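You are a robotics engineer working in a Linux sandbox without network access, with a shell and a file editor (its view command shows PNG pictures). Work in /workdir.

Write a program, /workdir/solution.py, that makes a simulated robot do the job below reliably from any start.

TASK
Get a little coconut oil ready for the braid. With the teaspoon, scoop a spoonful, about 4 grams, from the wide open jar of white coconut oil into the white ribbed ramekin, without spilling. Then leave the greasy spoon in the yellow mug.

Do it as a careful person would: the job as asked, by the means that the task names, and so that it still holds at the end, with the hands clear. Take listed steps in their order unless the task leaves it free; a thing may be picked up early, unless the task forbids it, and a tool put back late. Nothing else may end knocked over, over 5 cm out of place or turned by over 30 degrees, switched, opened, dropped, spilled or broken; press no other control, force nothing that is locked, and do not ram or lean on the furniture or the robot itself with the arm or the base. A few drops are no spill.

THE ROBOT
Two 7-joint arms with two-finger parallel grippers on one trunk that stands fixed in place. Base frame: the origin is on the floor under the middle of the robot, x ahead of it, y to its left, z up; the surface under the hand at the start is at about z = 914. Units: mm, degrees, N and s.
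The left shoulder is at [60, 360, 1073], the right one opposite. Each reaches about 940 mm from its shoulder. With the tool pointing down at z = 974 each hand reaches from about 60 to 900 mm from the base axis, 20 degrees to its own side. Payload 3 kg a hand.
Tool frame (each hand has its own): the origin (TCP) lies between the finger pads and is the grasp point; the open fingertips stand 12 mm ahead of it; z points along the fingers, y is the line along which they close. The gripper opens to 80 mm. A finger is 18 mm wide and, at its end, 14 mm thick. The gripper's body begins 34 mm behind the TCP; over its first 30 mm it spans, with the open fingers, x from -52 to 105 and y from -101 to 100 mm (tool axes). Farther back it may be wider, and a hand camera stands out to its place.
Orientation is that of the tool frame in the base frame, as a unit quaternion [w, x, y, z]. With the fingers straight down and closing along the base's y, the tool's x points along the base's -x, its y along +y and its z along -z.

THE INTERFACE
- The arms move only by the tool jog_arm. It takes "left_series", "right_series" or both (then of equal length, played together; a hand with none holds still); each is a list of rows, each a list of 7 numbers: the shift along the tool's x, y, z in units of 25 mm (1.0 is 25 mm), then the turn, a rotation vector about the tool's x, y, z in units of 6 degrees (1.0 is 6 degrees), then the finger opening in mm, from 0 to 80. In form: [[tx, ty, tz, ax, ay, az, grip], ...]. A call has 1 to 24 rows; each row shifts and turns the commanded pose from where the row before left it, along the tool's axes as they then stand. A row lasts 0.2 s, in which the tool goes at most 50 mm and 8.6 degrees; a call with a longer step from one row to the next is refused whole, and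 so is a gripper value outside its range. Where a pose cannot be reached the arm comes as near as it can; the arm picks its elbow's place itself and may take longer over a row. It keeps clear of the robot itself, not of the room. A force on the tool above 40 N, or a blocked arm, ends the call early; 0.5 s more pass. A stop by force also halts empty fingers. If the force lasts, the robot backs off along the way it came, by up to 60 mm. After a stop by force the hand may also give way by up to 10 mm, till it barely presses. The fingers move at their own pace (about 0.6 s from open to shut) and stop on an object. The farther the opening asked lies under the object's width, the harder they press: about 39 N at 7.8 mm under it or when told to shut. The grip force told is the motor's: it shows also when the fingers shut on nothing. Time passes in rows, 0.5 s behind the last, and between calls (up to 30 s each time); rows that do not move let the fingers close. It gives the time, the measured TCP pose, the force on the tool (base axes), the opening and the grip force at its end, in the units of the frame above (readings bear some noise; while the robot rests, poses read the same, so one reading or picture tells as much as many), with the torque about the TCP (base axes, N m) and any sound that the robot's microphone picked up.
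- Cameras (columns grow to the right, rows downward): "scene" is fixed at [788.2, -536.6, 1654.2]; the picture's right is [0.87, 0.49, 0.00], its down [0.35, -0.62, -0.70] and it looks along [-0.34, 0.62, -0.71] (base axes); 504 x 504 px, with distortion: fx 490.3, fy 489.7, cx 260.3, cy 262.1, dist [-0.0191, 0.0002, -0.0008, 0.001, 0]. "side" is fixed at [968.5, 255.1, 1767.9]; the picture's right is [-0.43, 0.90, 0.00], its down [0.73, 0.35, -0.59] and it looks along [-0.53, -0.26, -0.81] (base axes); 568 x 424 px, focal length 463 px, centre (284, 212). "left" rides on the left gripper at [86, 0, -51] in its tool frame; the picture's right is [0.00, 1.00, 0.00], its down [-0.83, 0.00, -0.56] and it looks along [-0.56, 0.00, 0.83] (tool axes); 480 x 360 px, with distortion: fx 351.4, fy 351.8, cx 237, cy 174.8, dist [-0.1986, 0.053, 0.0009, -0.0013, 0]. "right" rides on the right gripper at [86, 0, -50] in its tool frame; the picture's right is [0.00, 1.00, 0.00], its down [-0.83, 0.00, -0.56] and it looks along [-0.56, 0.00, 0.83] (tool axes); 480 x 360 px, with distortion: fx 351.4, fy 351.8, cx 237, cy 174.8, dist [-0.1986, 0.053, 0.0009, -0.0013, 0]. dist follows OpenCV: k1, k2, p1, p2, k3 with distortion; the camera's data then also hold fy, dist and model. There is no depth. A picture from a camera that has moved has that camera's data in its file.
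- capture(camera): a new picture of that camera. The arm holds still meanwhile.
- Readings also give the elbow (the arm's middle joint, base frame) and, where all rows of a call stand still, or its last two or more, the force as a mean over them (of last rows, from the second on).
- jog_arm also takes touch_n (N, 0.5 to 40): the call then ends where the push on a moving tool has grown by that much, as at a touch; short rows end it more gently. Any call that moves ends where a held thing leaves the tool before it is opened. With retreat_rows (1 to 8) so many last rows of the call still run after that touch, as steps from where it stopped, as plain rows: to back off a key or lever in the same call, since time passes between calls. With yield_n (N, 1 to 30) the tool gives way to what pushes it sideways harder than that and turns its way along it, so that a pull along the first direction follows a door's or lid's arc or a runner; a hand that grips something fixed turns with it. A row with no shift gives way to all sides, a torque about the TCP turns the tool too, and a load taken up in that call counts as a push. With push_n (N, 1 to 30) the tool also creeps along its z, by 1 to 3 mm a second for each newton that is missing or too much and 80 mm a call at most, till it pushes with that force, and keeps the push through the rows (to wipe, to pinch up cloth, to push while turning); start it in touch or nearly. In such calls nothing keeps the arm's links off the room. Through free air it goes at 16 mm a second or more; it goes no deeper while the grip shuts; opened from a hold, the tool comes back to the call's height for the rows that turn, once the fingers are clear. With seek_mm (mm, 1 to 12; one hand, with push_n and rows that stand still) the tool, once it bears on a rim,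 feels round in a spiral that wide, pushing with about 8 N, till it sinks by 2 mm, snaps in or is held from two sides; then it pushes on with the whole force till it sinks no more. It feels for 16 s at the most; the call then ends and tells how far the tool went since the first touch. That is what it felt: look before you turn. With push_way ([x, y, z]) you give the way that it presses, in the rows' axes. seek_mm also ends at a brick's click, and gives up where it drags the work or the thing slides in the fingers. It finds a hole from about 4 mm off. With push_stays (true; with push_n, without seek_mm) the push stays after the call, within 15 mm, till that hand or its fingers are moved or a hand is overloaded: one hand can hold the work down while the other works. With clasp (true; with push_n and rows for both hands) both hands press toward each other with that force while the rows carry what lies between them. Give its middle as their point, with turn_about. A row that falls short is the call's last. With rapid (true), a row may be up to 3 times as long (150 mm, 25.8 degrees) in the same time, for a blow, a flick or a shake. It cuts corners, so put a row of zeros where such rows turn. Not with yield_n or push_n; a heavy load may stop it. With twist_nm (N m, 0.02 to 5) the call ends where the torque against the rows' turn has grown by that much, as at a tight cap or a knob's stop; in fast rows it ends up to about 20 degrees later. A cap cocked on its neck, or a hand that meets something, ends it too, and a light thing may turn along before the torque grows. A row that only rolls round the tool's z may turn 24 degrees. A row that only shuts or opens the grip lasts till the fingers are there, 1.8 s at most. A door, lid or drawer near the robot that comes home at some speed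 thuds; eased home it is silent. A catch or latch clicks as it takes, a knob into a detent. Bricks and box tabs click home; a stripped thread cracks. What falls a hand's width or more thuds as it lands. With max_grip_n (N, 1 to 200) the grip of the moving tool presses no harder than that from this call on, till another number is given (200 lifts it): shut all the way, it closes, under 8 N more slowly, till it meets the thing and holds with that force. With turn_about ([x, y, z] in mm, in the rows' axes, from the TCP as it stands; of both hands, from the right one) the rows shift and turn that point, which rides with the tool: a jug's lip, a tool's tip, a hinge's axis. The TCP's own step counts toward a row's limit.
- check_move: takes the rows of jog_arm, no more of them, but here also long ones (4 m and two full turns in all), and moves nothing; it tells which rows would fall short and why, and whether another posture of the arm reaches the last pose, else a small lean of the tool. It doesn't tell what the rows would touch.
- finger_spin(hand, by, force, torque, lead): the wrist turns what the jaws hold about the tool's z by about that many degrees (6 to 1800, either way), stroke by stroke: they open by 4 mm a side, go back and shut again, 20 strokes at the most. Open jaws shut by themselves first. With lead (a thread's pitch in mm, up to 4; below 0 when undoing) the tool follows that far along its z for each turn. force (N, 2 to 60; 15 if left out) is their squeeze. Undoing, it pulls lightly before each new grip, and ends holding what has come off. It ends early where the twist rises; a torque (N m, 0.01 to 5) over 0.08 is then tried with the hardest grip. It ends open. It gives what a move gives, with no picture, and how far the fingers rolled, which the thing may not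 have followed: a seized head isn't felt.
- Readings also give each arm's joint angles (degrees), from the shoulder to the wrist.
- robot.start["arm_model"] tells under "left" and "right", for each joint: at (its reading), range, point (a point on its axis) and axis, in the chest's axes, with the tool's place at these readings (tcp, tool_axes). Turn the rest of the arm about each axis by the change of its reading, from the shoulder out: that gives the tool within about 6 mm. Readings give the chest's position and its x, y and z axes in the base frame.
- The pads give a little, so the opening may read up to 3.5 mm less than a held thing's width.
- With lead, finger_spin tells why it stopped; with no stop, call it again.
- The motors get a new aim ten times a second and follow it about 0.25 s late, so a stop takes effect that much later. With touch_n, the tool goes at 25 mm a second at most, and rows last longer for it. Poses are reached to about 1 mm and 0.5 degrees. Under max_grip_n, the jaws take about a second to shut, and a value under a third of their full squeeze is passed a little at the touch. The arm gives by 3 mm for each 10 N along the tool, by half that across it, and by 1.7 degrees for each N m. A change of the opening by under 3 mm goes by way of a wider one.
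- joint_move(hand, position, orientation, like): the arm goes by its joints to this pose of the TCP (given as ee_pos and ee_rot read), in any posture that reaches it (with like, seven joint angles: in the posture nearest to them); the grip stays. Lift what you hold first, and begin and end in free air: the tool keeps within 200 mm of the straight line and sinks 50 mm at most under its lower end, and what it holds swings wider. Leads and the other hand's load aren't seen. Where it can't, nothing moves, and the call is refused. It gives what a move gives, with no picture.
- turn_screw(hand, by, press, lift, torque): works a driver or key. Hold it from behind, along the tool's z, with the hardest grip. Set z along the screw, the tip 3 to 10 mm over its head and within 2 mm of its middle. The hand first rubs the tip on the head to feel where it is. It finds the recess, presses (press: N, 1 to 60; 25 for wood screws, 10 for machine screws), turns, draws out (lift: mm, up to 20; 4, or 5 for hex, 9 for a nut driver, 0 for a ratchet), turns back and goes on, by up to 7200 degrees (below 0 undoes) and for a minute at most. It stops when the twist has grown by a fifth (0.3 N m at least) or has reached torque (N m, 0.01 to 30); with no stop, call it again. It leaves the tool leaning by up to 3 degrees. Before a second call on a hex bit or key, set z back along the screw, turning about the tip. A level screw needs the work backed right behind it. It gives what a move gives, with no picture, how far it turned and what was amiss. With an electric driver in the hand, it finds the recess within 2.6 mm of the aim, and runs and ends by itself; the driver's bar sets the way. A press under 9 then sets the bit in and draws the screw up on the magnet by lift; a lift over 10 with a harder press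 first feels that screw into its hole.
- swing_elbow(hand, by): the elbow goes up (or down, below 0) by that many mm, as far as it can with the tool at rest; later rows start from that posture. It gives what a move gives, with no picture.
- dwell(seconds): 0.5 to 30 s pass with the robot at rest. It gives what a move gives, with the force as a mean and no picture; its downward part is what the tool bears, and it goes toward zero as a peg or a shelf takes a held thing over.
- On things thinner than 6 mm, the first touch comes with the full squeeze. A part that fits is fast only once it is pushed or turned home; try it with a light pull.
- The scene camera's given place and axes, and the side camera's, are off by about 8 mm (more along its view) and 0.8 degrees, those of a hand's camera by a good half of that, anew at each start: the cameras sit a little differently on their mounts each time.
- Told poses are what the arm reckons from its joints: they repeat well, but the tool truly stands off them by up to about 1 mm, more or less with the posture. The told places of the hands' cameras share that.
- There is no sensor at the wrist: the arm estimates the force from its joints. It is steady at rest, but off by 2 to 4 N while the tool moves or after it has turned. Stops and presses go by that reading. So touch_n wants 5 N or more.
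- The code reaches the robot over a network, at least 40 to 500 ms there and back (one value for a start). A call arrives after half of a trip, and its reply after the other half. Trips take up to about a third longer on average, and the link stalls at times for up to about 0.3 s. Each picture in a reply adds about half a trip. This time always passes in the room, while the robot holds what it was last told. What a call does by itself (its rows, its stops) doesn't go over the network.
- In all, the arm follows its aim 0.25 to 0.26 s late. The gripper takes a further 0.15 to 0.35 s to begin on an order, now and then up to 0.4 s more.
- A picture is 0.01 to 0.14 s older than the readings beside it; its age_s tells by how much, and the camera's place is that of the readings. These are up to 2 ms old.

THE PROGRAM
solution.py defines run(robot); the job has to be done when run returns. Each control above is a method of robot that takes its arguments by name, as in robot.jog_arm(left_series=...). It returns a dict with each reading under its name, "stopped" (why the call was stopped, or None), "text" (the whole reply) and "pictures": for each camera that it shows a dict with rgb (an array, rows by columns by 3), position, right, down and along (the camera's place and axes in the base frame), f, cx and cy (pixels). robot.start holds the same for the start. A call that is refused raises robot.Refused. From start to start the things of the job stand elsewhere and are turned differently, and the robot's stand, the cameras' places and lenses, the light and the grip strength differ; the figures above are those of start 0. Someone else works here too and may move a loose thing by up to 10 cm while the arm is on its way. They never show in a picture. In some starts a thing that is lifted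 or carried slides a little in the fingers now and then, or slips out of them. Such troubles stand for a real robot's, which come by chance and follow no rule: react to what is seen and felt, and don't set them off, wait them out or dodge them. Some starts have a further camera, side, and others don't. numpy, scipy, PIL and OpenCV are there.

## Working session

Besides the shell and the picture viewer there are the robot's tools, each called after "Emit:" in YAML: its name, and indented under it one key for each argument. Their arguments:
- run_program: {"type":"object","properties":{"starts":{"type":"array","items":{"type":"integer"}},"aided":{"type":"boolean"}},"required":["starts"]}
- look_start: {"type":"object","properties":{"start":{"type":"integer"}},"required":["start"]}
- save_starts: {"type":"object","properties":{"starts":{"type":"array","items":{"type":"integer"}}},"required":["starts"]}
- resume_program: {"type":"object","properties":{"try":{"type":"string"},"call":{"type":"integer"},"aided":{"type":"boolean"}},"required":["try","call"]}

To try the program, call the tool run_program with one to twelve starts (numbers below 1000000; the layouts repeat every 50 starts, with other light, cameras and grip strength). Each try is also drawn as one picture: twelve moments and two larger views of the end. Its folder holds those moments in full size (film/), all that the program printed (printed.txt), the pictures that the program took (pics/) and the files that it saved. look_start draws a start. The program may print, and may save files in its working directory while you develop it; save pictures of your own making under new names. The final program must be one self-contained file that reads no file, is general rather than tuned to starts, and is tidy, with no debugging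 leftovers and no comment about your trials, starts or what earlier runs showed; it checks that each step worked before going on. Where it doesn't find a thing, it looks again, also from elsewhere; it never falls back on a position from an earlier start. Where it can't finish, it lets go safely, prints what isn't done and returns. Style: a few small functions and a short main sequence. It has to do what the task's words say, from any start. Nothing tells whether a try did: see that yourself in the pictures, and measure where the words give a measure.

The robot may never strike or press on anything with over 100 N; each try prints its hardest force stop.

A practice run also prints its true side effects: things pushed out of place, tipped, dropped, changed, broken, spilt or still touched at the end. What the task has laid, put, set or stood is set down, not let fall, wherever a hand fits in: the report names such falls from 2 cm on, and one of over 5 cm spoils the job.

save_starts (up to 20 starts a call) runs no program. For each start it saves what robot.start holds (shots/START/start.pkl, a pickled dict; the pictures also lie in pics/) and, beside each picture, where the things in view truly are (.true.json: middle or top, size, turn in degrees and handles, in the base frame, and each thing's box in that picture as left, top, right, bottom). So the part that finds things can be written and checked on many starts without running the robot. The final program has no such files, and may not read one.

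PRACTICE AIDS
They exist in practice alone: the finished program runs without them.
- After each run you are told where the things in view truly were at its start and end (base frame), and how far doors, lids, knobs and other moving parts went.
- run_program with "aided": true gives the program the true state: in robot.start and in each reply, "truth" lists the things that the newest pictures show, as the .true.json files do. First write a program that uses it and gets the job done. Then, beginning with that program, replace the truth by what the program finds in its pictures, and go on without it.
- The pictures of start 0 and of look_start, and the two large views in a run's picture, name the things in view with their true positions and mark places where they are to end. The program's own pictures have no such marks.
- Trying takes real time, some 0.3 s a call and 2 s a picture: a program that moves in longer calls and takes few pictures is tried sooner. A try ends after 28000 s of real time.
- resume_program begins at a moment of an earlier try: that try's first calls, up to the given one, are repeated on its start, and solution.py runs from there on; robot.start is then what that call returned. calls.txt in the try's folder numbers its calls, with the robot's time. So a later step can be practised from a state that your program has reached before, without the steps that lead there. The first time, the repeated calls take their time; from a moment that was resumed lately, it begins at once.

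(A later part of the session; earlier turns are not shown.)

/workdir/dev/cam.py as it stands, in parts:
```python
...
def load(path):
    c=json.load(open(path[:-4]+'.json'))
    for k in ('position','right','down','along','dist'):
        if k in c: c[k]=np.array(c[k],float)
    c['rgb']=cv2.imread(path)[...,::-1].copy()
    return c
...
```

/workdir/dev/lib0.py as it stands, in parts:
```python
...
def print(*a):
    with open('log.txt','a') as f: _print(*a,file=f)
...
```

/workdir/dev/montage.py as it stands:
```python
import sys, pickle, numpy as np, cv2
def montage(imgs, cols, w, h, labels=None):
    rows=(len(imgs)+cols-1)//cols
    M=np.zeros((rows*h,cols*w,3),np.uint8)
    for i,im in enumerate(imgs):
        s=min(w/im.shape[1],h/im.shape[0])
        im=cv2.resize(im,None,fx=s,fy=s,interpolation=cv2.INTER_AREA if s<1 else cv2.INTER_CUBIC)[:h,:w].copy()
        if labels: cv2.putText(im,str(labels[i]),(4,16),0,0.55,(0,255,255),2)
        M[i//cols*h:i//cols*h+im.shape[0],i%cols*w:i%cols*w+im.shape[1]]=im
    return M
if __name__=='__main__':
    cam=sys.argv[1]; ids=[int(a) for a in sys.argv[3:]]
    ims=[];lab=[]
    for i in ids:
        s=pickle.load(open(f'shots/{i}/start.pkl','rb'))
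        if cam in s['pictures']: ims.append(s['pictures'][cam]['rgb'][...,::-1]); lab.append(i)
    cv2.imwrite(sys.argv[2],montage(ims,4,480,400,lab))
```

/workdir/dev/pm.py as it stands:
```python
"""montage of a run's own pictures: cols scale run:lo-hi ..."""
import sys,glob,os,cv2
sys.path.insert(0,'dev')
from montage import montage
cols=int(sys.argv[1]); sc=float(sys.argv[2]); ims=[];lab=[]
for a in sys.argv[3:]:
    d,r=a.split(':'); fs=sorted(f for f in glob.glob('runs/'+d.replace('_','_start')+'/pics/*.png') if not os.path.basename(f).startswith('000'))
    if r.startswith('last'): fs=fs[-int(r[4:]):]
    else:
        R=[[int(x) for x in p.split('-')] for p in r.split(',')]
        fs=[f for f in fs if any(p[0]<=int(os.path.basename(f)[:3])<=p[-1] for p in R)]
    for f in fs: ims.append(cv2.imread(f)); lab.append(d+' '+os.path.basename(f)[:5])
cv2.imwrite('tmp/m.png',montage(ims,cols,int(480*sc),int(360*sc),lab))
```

View /workdir/tmp/m.png

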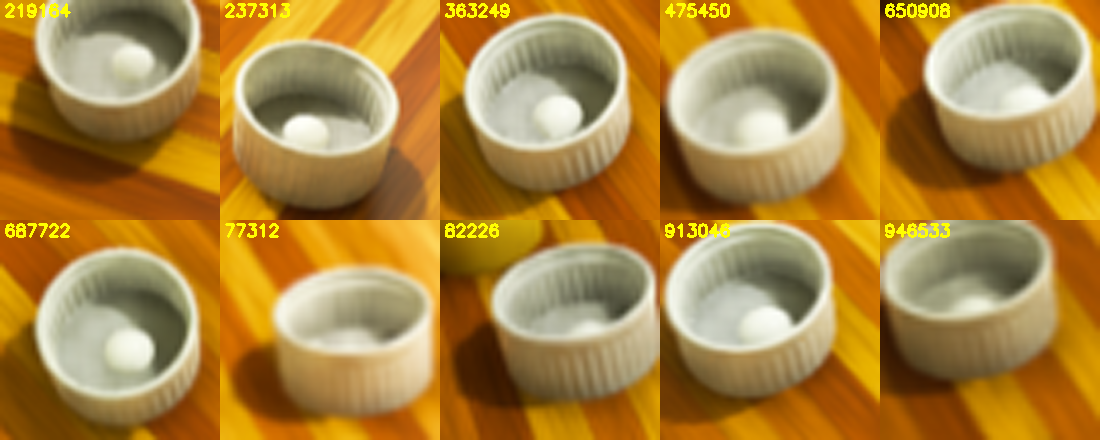

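```bash
cd /workdir && python dev/pm.py 3 0.8 062_77312:last6; python - <<'EOF'
import cv2
a=cv2.imread('/workdir/runs/062_start77312/film.png')[600:]; cv2.imwrite('/workdir/tmp/f.png',a)
EOF
for d in runs/062_*; do echo -n "$d scoops $(grep -c dwell $d/calls.txt) pics: "; ls $d/pics | grep png | grep -v ^000 | sed -E 's/[0-9]+_(.).*/\1/' | tr -d '\n'; echo; done
```

```text
runs/062_start219164 scoops 2 pics: lllrrrllrrrrrrrrrrrrrr
runs/062_start237313 scoops 1 pics: lllrrrllllllllllllrrrrrrrrrrr
runs/062_start363249 scoops 1 pics: lllrrrrrrrrrrrrrrrr
runs/062_start475450 scoops 1 pics: lllrrrllllllllllllrrrrrrrrrrr
runs/062_start650908 scoops 3 pics: lllrrrlllllllrrrrrrrrrrrrrrrrrr
runs/062_start687722 scoops 1 pics: lllrrrllrrrrrrrrrrrr
runs/062_start77312 scoops 1 pics: lllrrrllllrrrrrrrrrrrrrrr
runs/062_start82226 scoops 1 pics: lllrrrrrlllllrrrrrrrrrrr
runs/062_start913046 scoops 1 pics: lllrrrllrrrrrrrrrrr
runs/062_start946533 scoops 1 pics: lllrrrrrrrrrrrrrrrr
```

View /workdir/tmp/m.png

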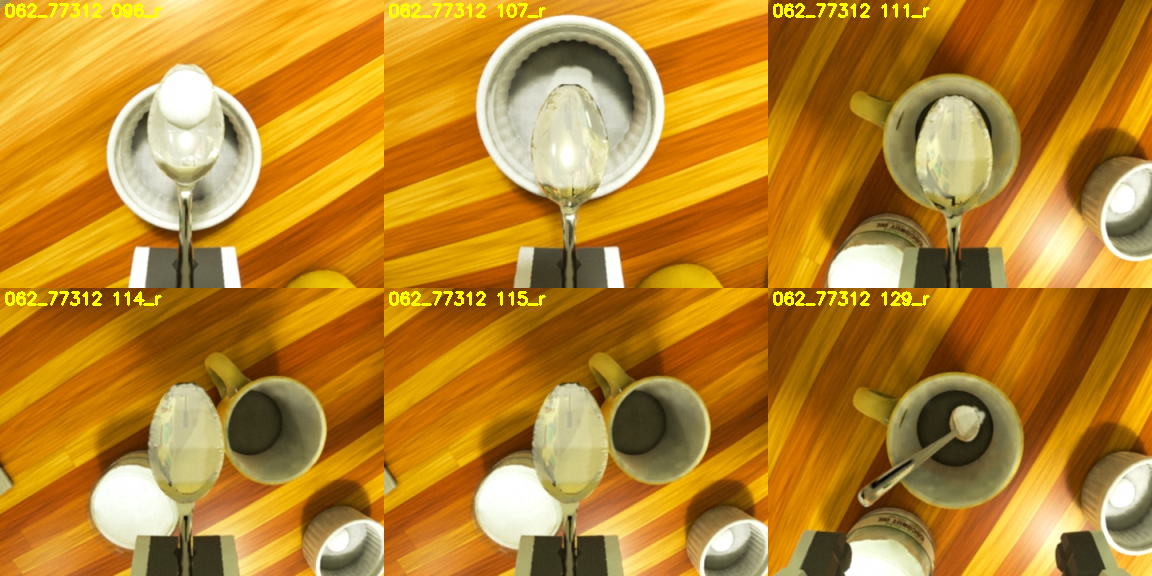

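View /workdir/tmp/f.png

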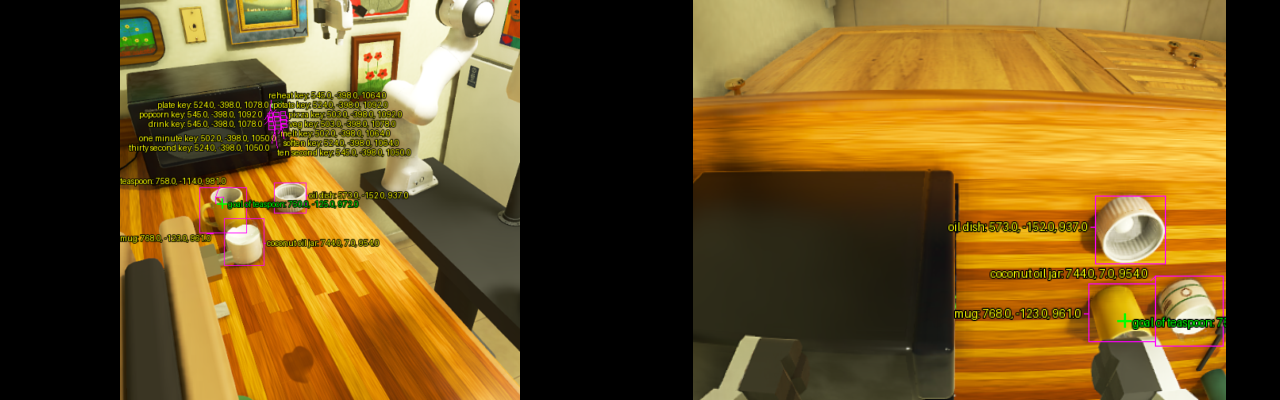

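```bash
cd /workdir && cat > dev/pu.py <<'EOF'
import sys,glob,cv2,os,numpy as np
sys.path.insert(0,'dev')
from montage import montage
ims=[];lab=[]; N=int(sys.argv[1])
for a in sys.argv[2:]:
    d='runs/'+a.replace('_','_start'); F=[f for f in sorted(glob.glob(d+'/pics/*.png')) if not os.path.basename(f).startswith('000')]
    C=[l.split()[0] for l in open(d+'/calls.txt') if 'capture' in l]
    for f,c in list(zip(F,C))[6:6+N]: ims.append(cv2.imread(f)); lab.append(f'{a[4:]} c{c} {os.path.basename(f)[4]}')
cv2.imwrite('tmp/m.png',montage(ims,N,165,124,lab))
EOF
python dev/pu.py 12 062_237313 062_475450 062_650908 062_77312 062_82226; for k in 237313 475450 650908 77312 82226; do echo -n "$k: "; awk '$1>=20 && $1<=84 {printf "%s", ($4=="capture")?" C"$1" ":substr($4,1,1)}' runs/062_start$k/calls.txt; echo; done
```

```text
237313:  C20 jcj C24 j C26 jjcj C31 cj C34 cj C37 j C39 jjjj C44 jjjcjjjcj C54 cj C57 cj C60 j C62 jjjj C67 jjjcjjjjjcj C79 j C81 jjj
475450:  C20 jcj C24 j C26 jjcj C31 cj C34 cj C37 j C39 jjjj C44 jjjcjjjcj C54 cj C57 cj C60 j C62 jjjj C67 jjjcjjjjjcj C79 j C81 jsj
650908:  C20 jcj C24 j C26 jjcj C31 cj C34 cj C37 j C39 jjjj C44 jjjcjjjjjcj C56 j C58 jjjcj C64  C65 cjjjd C71 cj C74  C75 cjjjd C81 cj C84 
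77312:  C20 jcj C24 j C26 jjjcjjjcj C36 cj C39 jcjj C44 j C46 sjjjj C52 jjjcj C58  C59 cjjjjcj C67  C68 cjjjd C74 cj C77  C78 csjsjj
82226:  C20 cj C23 j C25 jjjcj C31 cj C34 cj C37 j C39 jjjj C44 jjjcjjjjjcj C56 j C58 jjjcj C64  C65 cjjjd C71 cj C74  C75 cjjsjsjsj
```

View /workdir/tmp/m.png

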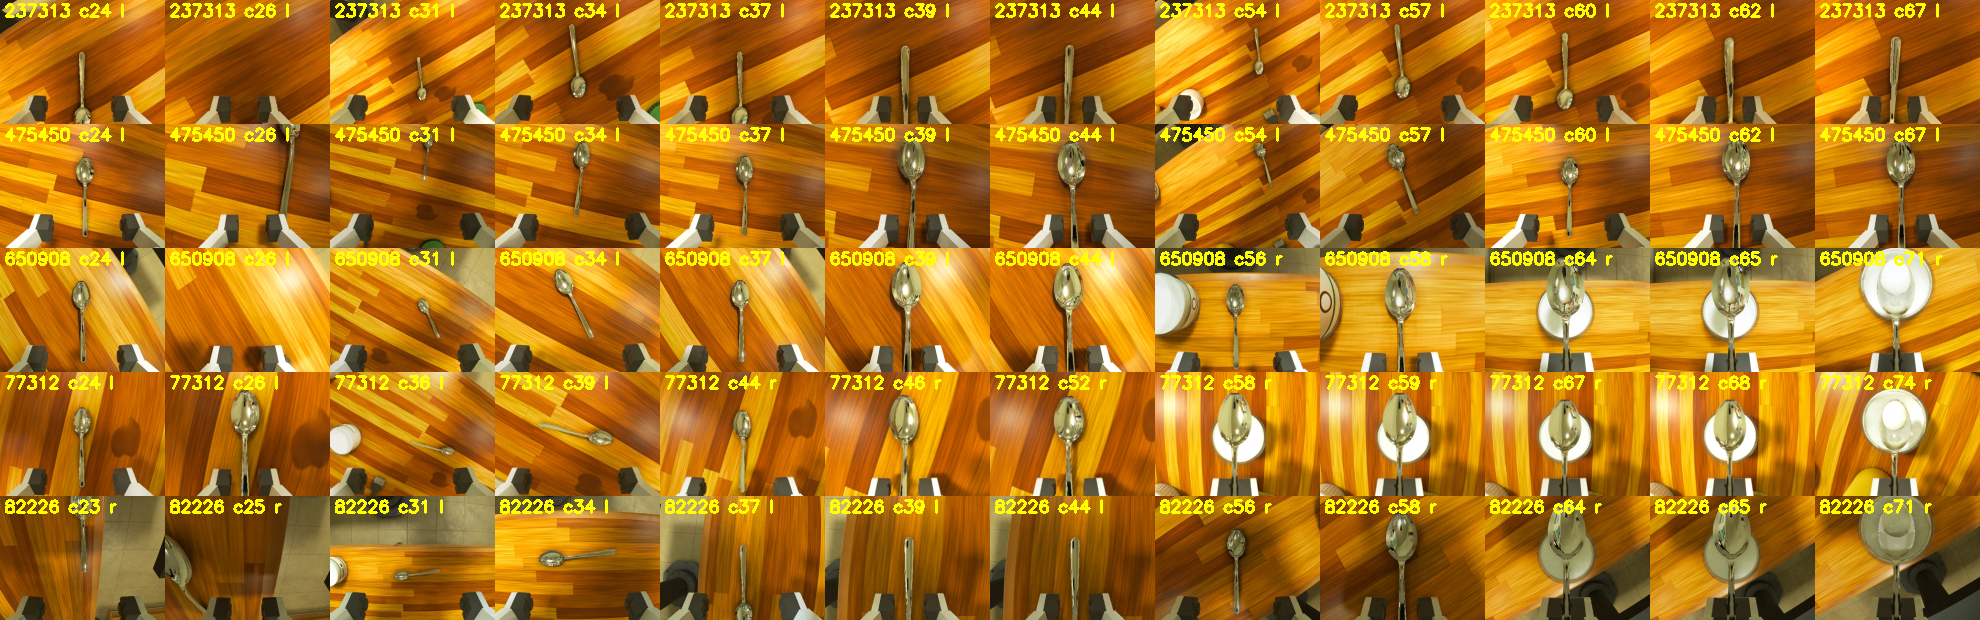

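```bash
cd /workdir && cmp solution.py runs/062_start77312/solution.py && echo same; sed -n 56,76p runs/062_start77312/calls.txt; ls runs/062_start77312/film; python - <<'EOF'
import glob,json,os
F=[f for f in sorted(glob.glob('/workdir/runs/062_start77312/pics/*.json')) if not os.path.basename(f).startswith('000')]
for f in F[13:18]:
    c=json.load(open(f)); print(os.path.basename(f),c['position'],c['right'],c['along'])
EOF
cp solution.py tmp/solution_final_a.py; cat > solution.py <<'EOF'
def run(robot):
    print(robot.start['stopped']); print(robot.start['text'][:900])
EOF
```

```text
same
56 117.0 s check_move
57 122.2 s jog_arm
58 122.5 s capture
59 123.0 s capture
60 125.0 s check_move
61 127.3 s jog_arm
62 128.4 s jog_arm
63 132.4 s jog_arm
64 133.8 s jog_arm
65 134.1 s check_move
66 136.1 s jog_arm
67 136.4 s capture
68 137.0 s capture
69 139.0 s check_move
70 141.2 s jog_arm
71 145.3 s jog_arm
72 149.3 s jog_arm
73 154.1 s dwell
74 154.3 s capture
75 155.8 s check_move
76 160.4 s jog_arm
00_0s.png
01_10s.png
02_59s.png
03_70s.png
04_82s.png
05_101s.png
06_122s.png
07_141s.png
08_160s.png
09_182s.png
10_216s.png
11_233s.png
072_right.json [740.0, 23.7, 1153.6] [1.0, 0.0014, -0.0008] [-0.0007, -0.0906, -0.9959]
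073_right.json [739.9, 23.8, 1153.4] [1.0, 0.0015, -0.001] [-0.0008, -0.0906, -0.9959]
082_right.json [745.3, 21.9, 1153.2] [1.0, -0.002, -0.0016] [-0.0017, -0.0915, -0.9958]
083_right.json [745.3, 21.8, 1153.1] [1.0, -0.0017, -0.002] [-0.0021, -0.0916, -0.9958]
091_right.json [744.5, 6.0, 1123.6] [0.9371, 0.3489, 0.0063] [0.0534, -0.1257, -0.9906]
```

Emit:
resume_program:
  try: "062_start77312"
  call: 63

```text
start 77312: the program ran to its end; ended at 132 s after 0 calls; force stops 0; side effects: spoon is still touched; picture: runs/063_start77312/film.png
truly, at the start (base frame, mm): teaspoon middle [654.0, 305.0, 921.0], turned 103.0 degrees; coconut oil jar middle [744.0, 7.0, 954.0], turned -4.0 degrees; oil dish middle [573.0, -152.0, 937.0], turned -82.0 degrees; mug middle [768.0, -123.0, 961.0], turned 8.0 degrees; pizza key middle [503.0, -398.0, 1092.0], slid to -0.0 (shut 0.0, open 2.0); potato key middle [524.0, -398.0, 1092.0], slid to -0.0 (shut 0.0, open 2.0); popcorn key middle [545.0, -398.0, 1092.0], slid to -0.0 (shut 0.0, open 2.0); veg key middle [503.0, -398.0, 1078.0], slid to -0.0 (shut 0.0, open 2.0); plate key middle [524.0, -398.0, 1078.0], slid to -0.0 (shut 0.0, open 2.0); drink key middle [545.0, -398.0, 1078.0], slid to -0.0 (shut 0.0, open 2.0); melt key middle [502.0, -398.0, 1064.0], slid to -0.0 (shut 0.0, open 2.0); soften key middle [524.0, -398.0, 1064.0], slid to -0.0 (shut 0.0, open 2.0); reheat key middle [545.0, -398.0, 1064.0], slid to -0.0 (shut 0.0, open 2.0); one minute key middle [502.0, -398.0, 1050.0], slid to -0.0 (shut 0.0, open 2.0); thirty second key middle [524.0, -398.0, 1050.0], slid to -0.0 (shut 0.0, open 2.0); ten second key middle [545.0, -398.0, 1050.0], slid to -0.0 (shut 0.0, open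 2.0)
truly, at the end (base frame, mm): teaspoon middle [771.0, -70.0, 1097.0], turned 110.0 degrees; coconut oil jar middle [744.0, 7.0, 954.0], turned -4.0 degrees; oil dish middle [573.0, -152.0, 937.0], turned -82.0 degrees; mug middle [768.0, -123.0, 961.0], turned 8.0 degrees; oil brush middle [920.0, 165.0, 918.0], turned -177.0 degrees; microwave door middle [750.0, -411.0, 1055.0], turned to -0.0 degrees (shut 0.0, open 100.0); popcorn key middle [545.0, -398.0, 1092.0], slid to -0.0 (shut 0.0, open 2.0); drink key middle [545.0, -398.0, 1078.0], slid to -0.0 (shut 0.0, open 2.0); reheat key middle [545.0, -398.0, 1064.0], slid to -0.0 (shut 0.0, open 2.0); ten second key middle [545.0, -398.0, 1050.0], slid to -0.0 (shut 0.0, open 2.0); potato key middle [524.0, -398.0, 1092.0], slid to -0.0 (shut 0.0, open 2.0); plate key middle [524.0, -398.0, 1078.0], slid to -0.0 (shut 0.0, open 2.0); soften key middle [524.0, -398.0, 1064.0], slid to -0.0 (shut 0.0, open 2.0); thirty second key middle [524.0, -398.0, 1050.0], slid to -0.0 (shut 0.0, open 2.0); stop key middle [544.0, -398.0, 985.0], slid to -0.0 (shut 0.0, open 2.0); pizza key middle [503.0, -398.0, 1092.0], slid to -0.0 (shut 0.0, open 2.0)
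truly, parts that move: pizza key slides from 0 (shut) to 2 (open) mm: -0 at the start, -0 to -0 on the way, -0 at the end; potato key slides from 0 (shut) to 2 (open) mm: -0 at the start, -0 to -0 on the way, -0 at the end; popcorn key slides from 0 (shut) to 2 (open) mm: -0 at the start, -0 to -0 on the way, -0 at the end; veg key slides from 0 (shut) to 2 (open) mm: -0 at the start, -0 to -0 on the way, -0 at the end; plate key slides from 0 (shut) to 2 (open) mm: -0 at the start, -0 to -0 on the way, -0 at the end; drink key slides from 0 (shut) to 2 (open) mm: -0 at the start, -0 to -0 on the way, -0 at the end; melt key slides from 0 (shut) to 2 (open) mm: -0 at the start, -0 to -0 on the way, -0 at the end; soften key slides from 0 (shut) to 2 (open) mm: -0 at the start, -0 to -0 on the way, -0 at the end
None
time_s: 132.4
left_ee_pos: [329.6, 398.4, 1300.4]
left_ee_rot: [-0.002, -0.002, 1.0, 0.003]
left_wrist_force: [0.5, -2.6, 0.3]
left_moment: [0.45, 0.17, -0.15]
left_width: 79.9
left_finger_force: 0.0
left_joint angles: [5.4, -47.5, -6.9, 125.2, -5.6, 102.3, -0.3]
left_elbow: [-115.9, 387.1, 1347.0]
right_ee_pos: [773.3, -76.6, 1109.6]
right_ee_rot: [-0.159, 0.562, 0.804, 0.114]
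right_wrist_force: [-0.5, 1.0, -1.3]
right_moment: [-0.09, -0.07, -0.03]
right_width: 5.7
right_finger_force: 29.5
right_joint angles: [12.0, 53.1, 10.0, 34.1, 14.5, 93.7, 88.8]
right_elbow: [352.1, -283.2, 1198.1]
right joints allow a turn about the tool's z of: [30.0, -300.0]
chest position: [0.2, 0.1, 1072.9]
chest axes: [[1.0, 0.0, -0.0001], [0.0, 1.0, 0.0], [0.0001, 0.0, 1.0]]
```

```bash
cd /workdir && cp tmp/solution_final_a.py solution.py && cmp solution.py runs/062_start77312/solution.py && echo restored
```

```text
restored
```

```bash
cd /workdir && cmp solution.py runs/062_start77312/solution.py && echo same && python -m py_compile solution.py && wc -l solution.py && grep -nE "open\(|imwrite|np\.save|pickle|truth|start [0-9]|run [0-9]" solution.py; ls runs | tail -15
```

```text
same
1035 solution.py
061_start324
061_start335
061_start339
061_start343
062_start219164
062_start237313
062_start363249
062_start475450
062_start650908
062_start687722
062_start77312
062_start82226
062_start913046
062_start946533
063_start77312
```

```bash
cd /workdir && cat runs/062_start77312/printed.txt; echo ------; cat runs/062_start237313/printed.txt; echo -----; sed -n '/^def run/,$p' solution.py
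```

```text
The spoon carries about 4.3 g of oil.
Done: a spoonful of oil in the ramekin.
Done: the spoon in the mug.
------
The spoon carries about 3.6 g of oil.
Done: a spoonful of oil in the ramekin.
Done: the spoon in the mug.
-----
def run(robot):
    cook = Cook(robot)
    to_do = {serve_oil: "a spoonful of oil in the ramekin", stow_spoon: "the spoon in the mug"}
    try:
        cook.survey()
        for step in list(to_do):
            cook.persist(step)
            print(f"Done: {to_do.pop(step)}.")
    except (Trouble, robot.Refused) as trouble:
        print(f"Not done: {' and '.join(to_do.values())} ({trouble}).")
        let_go(cook)
    cook.arm.park()
```

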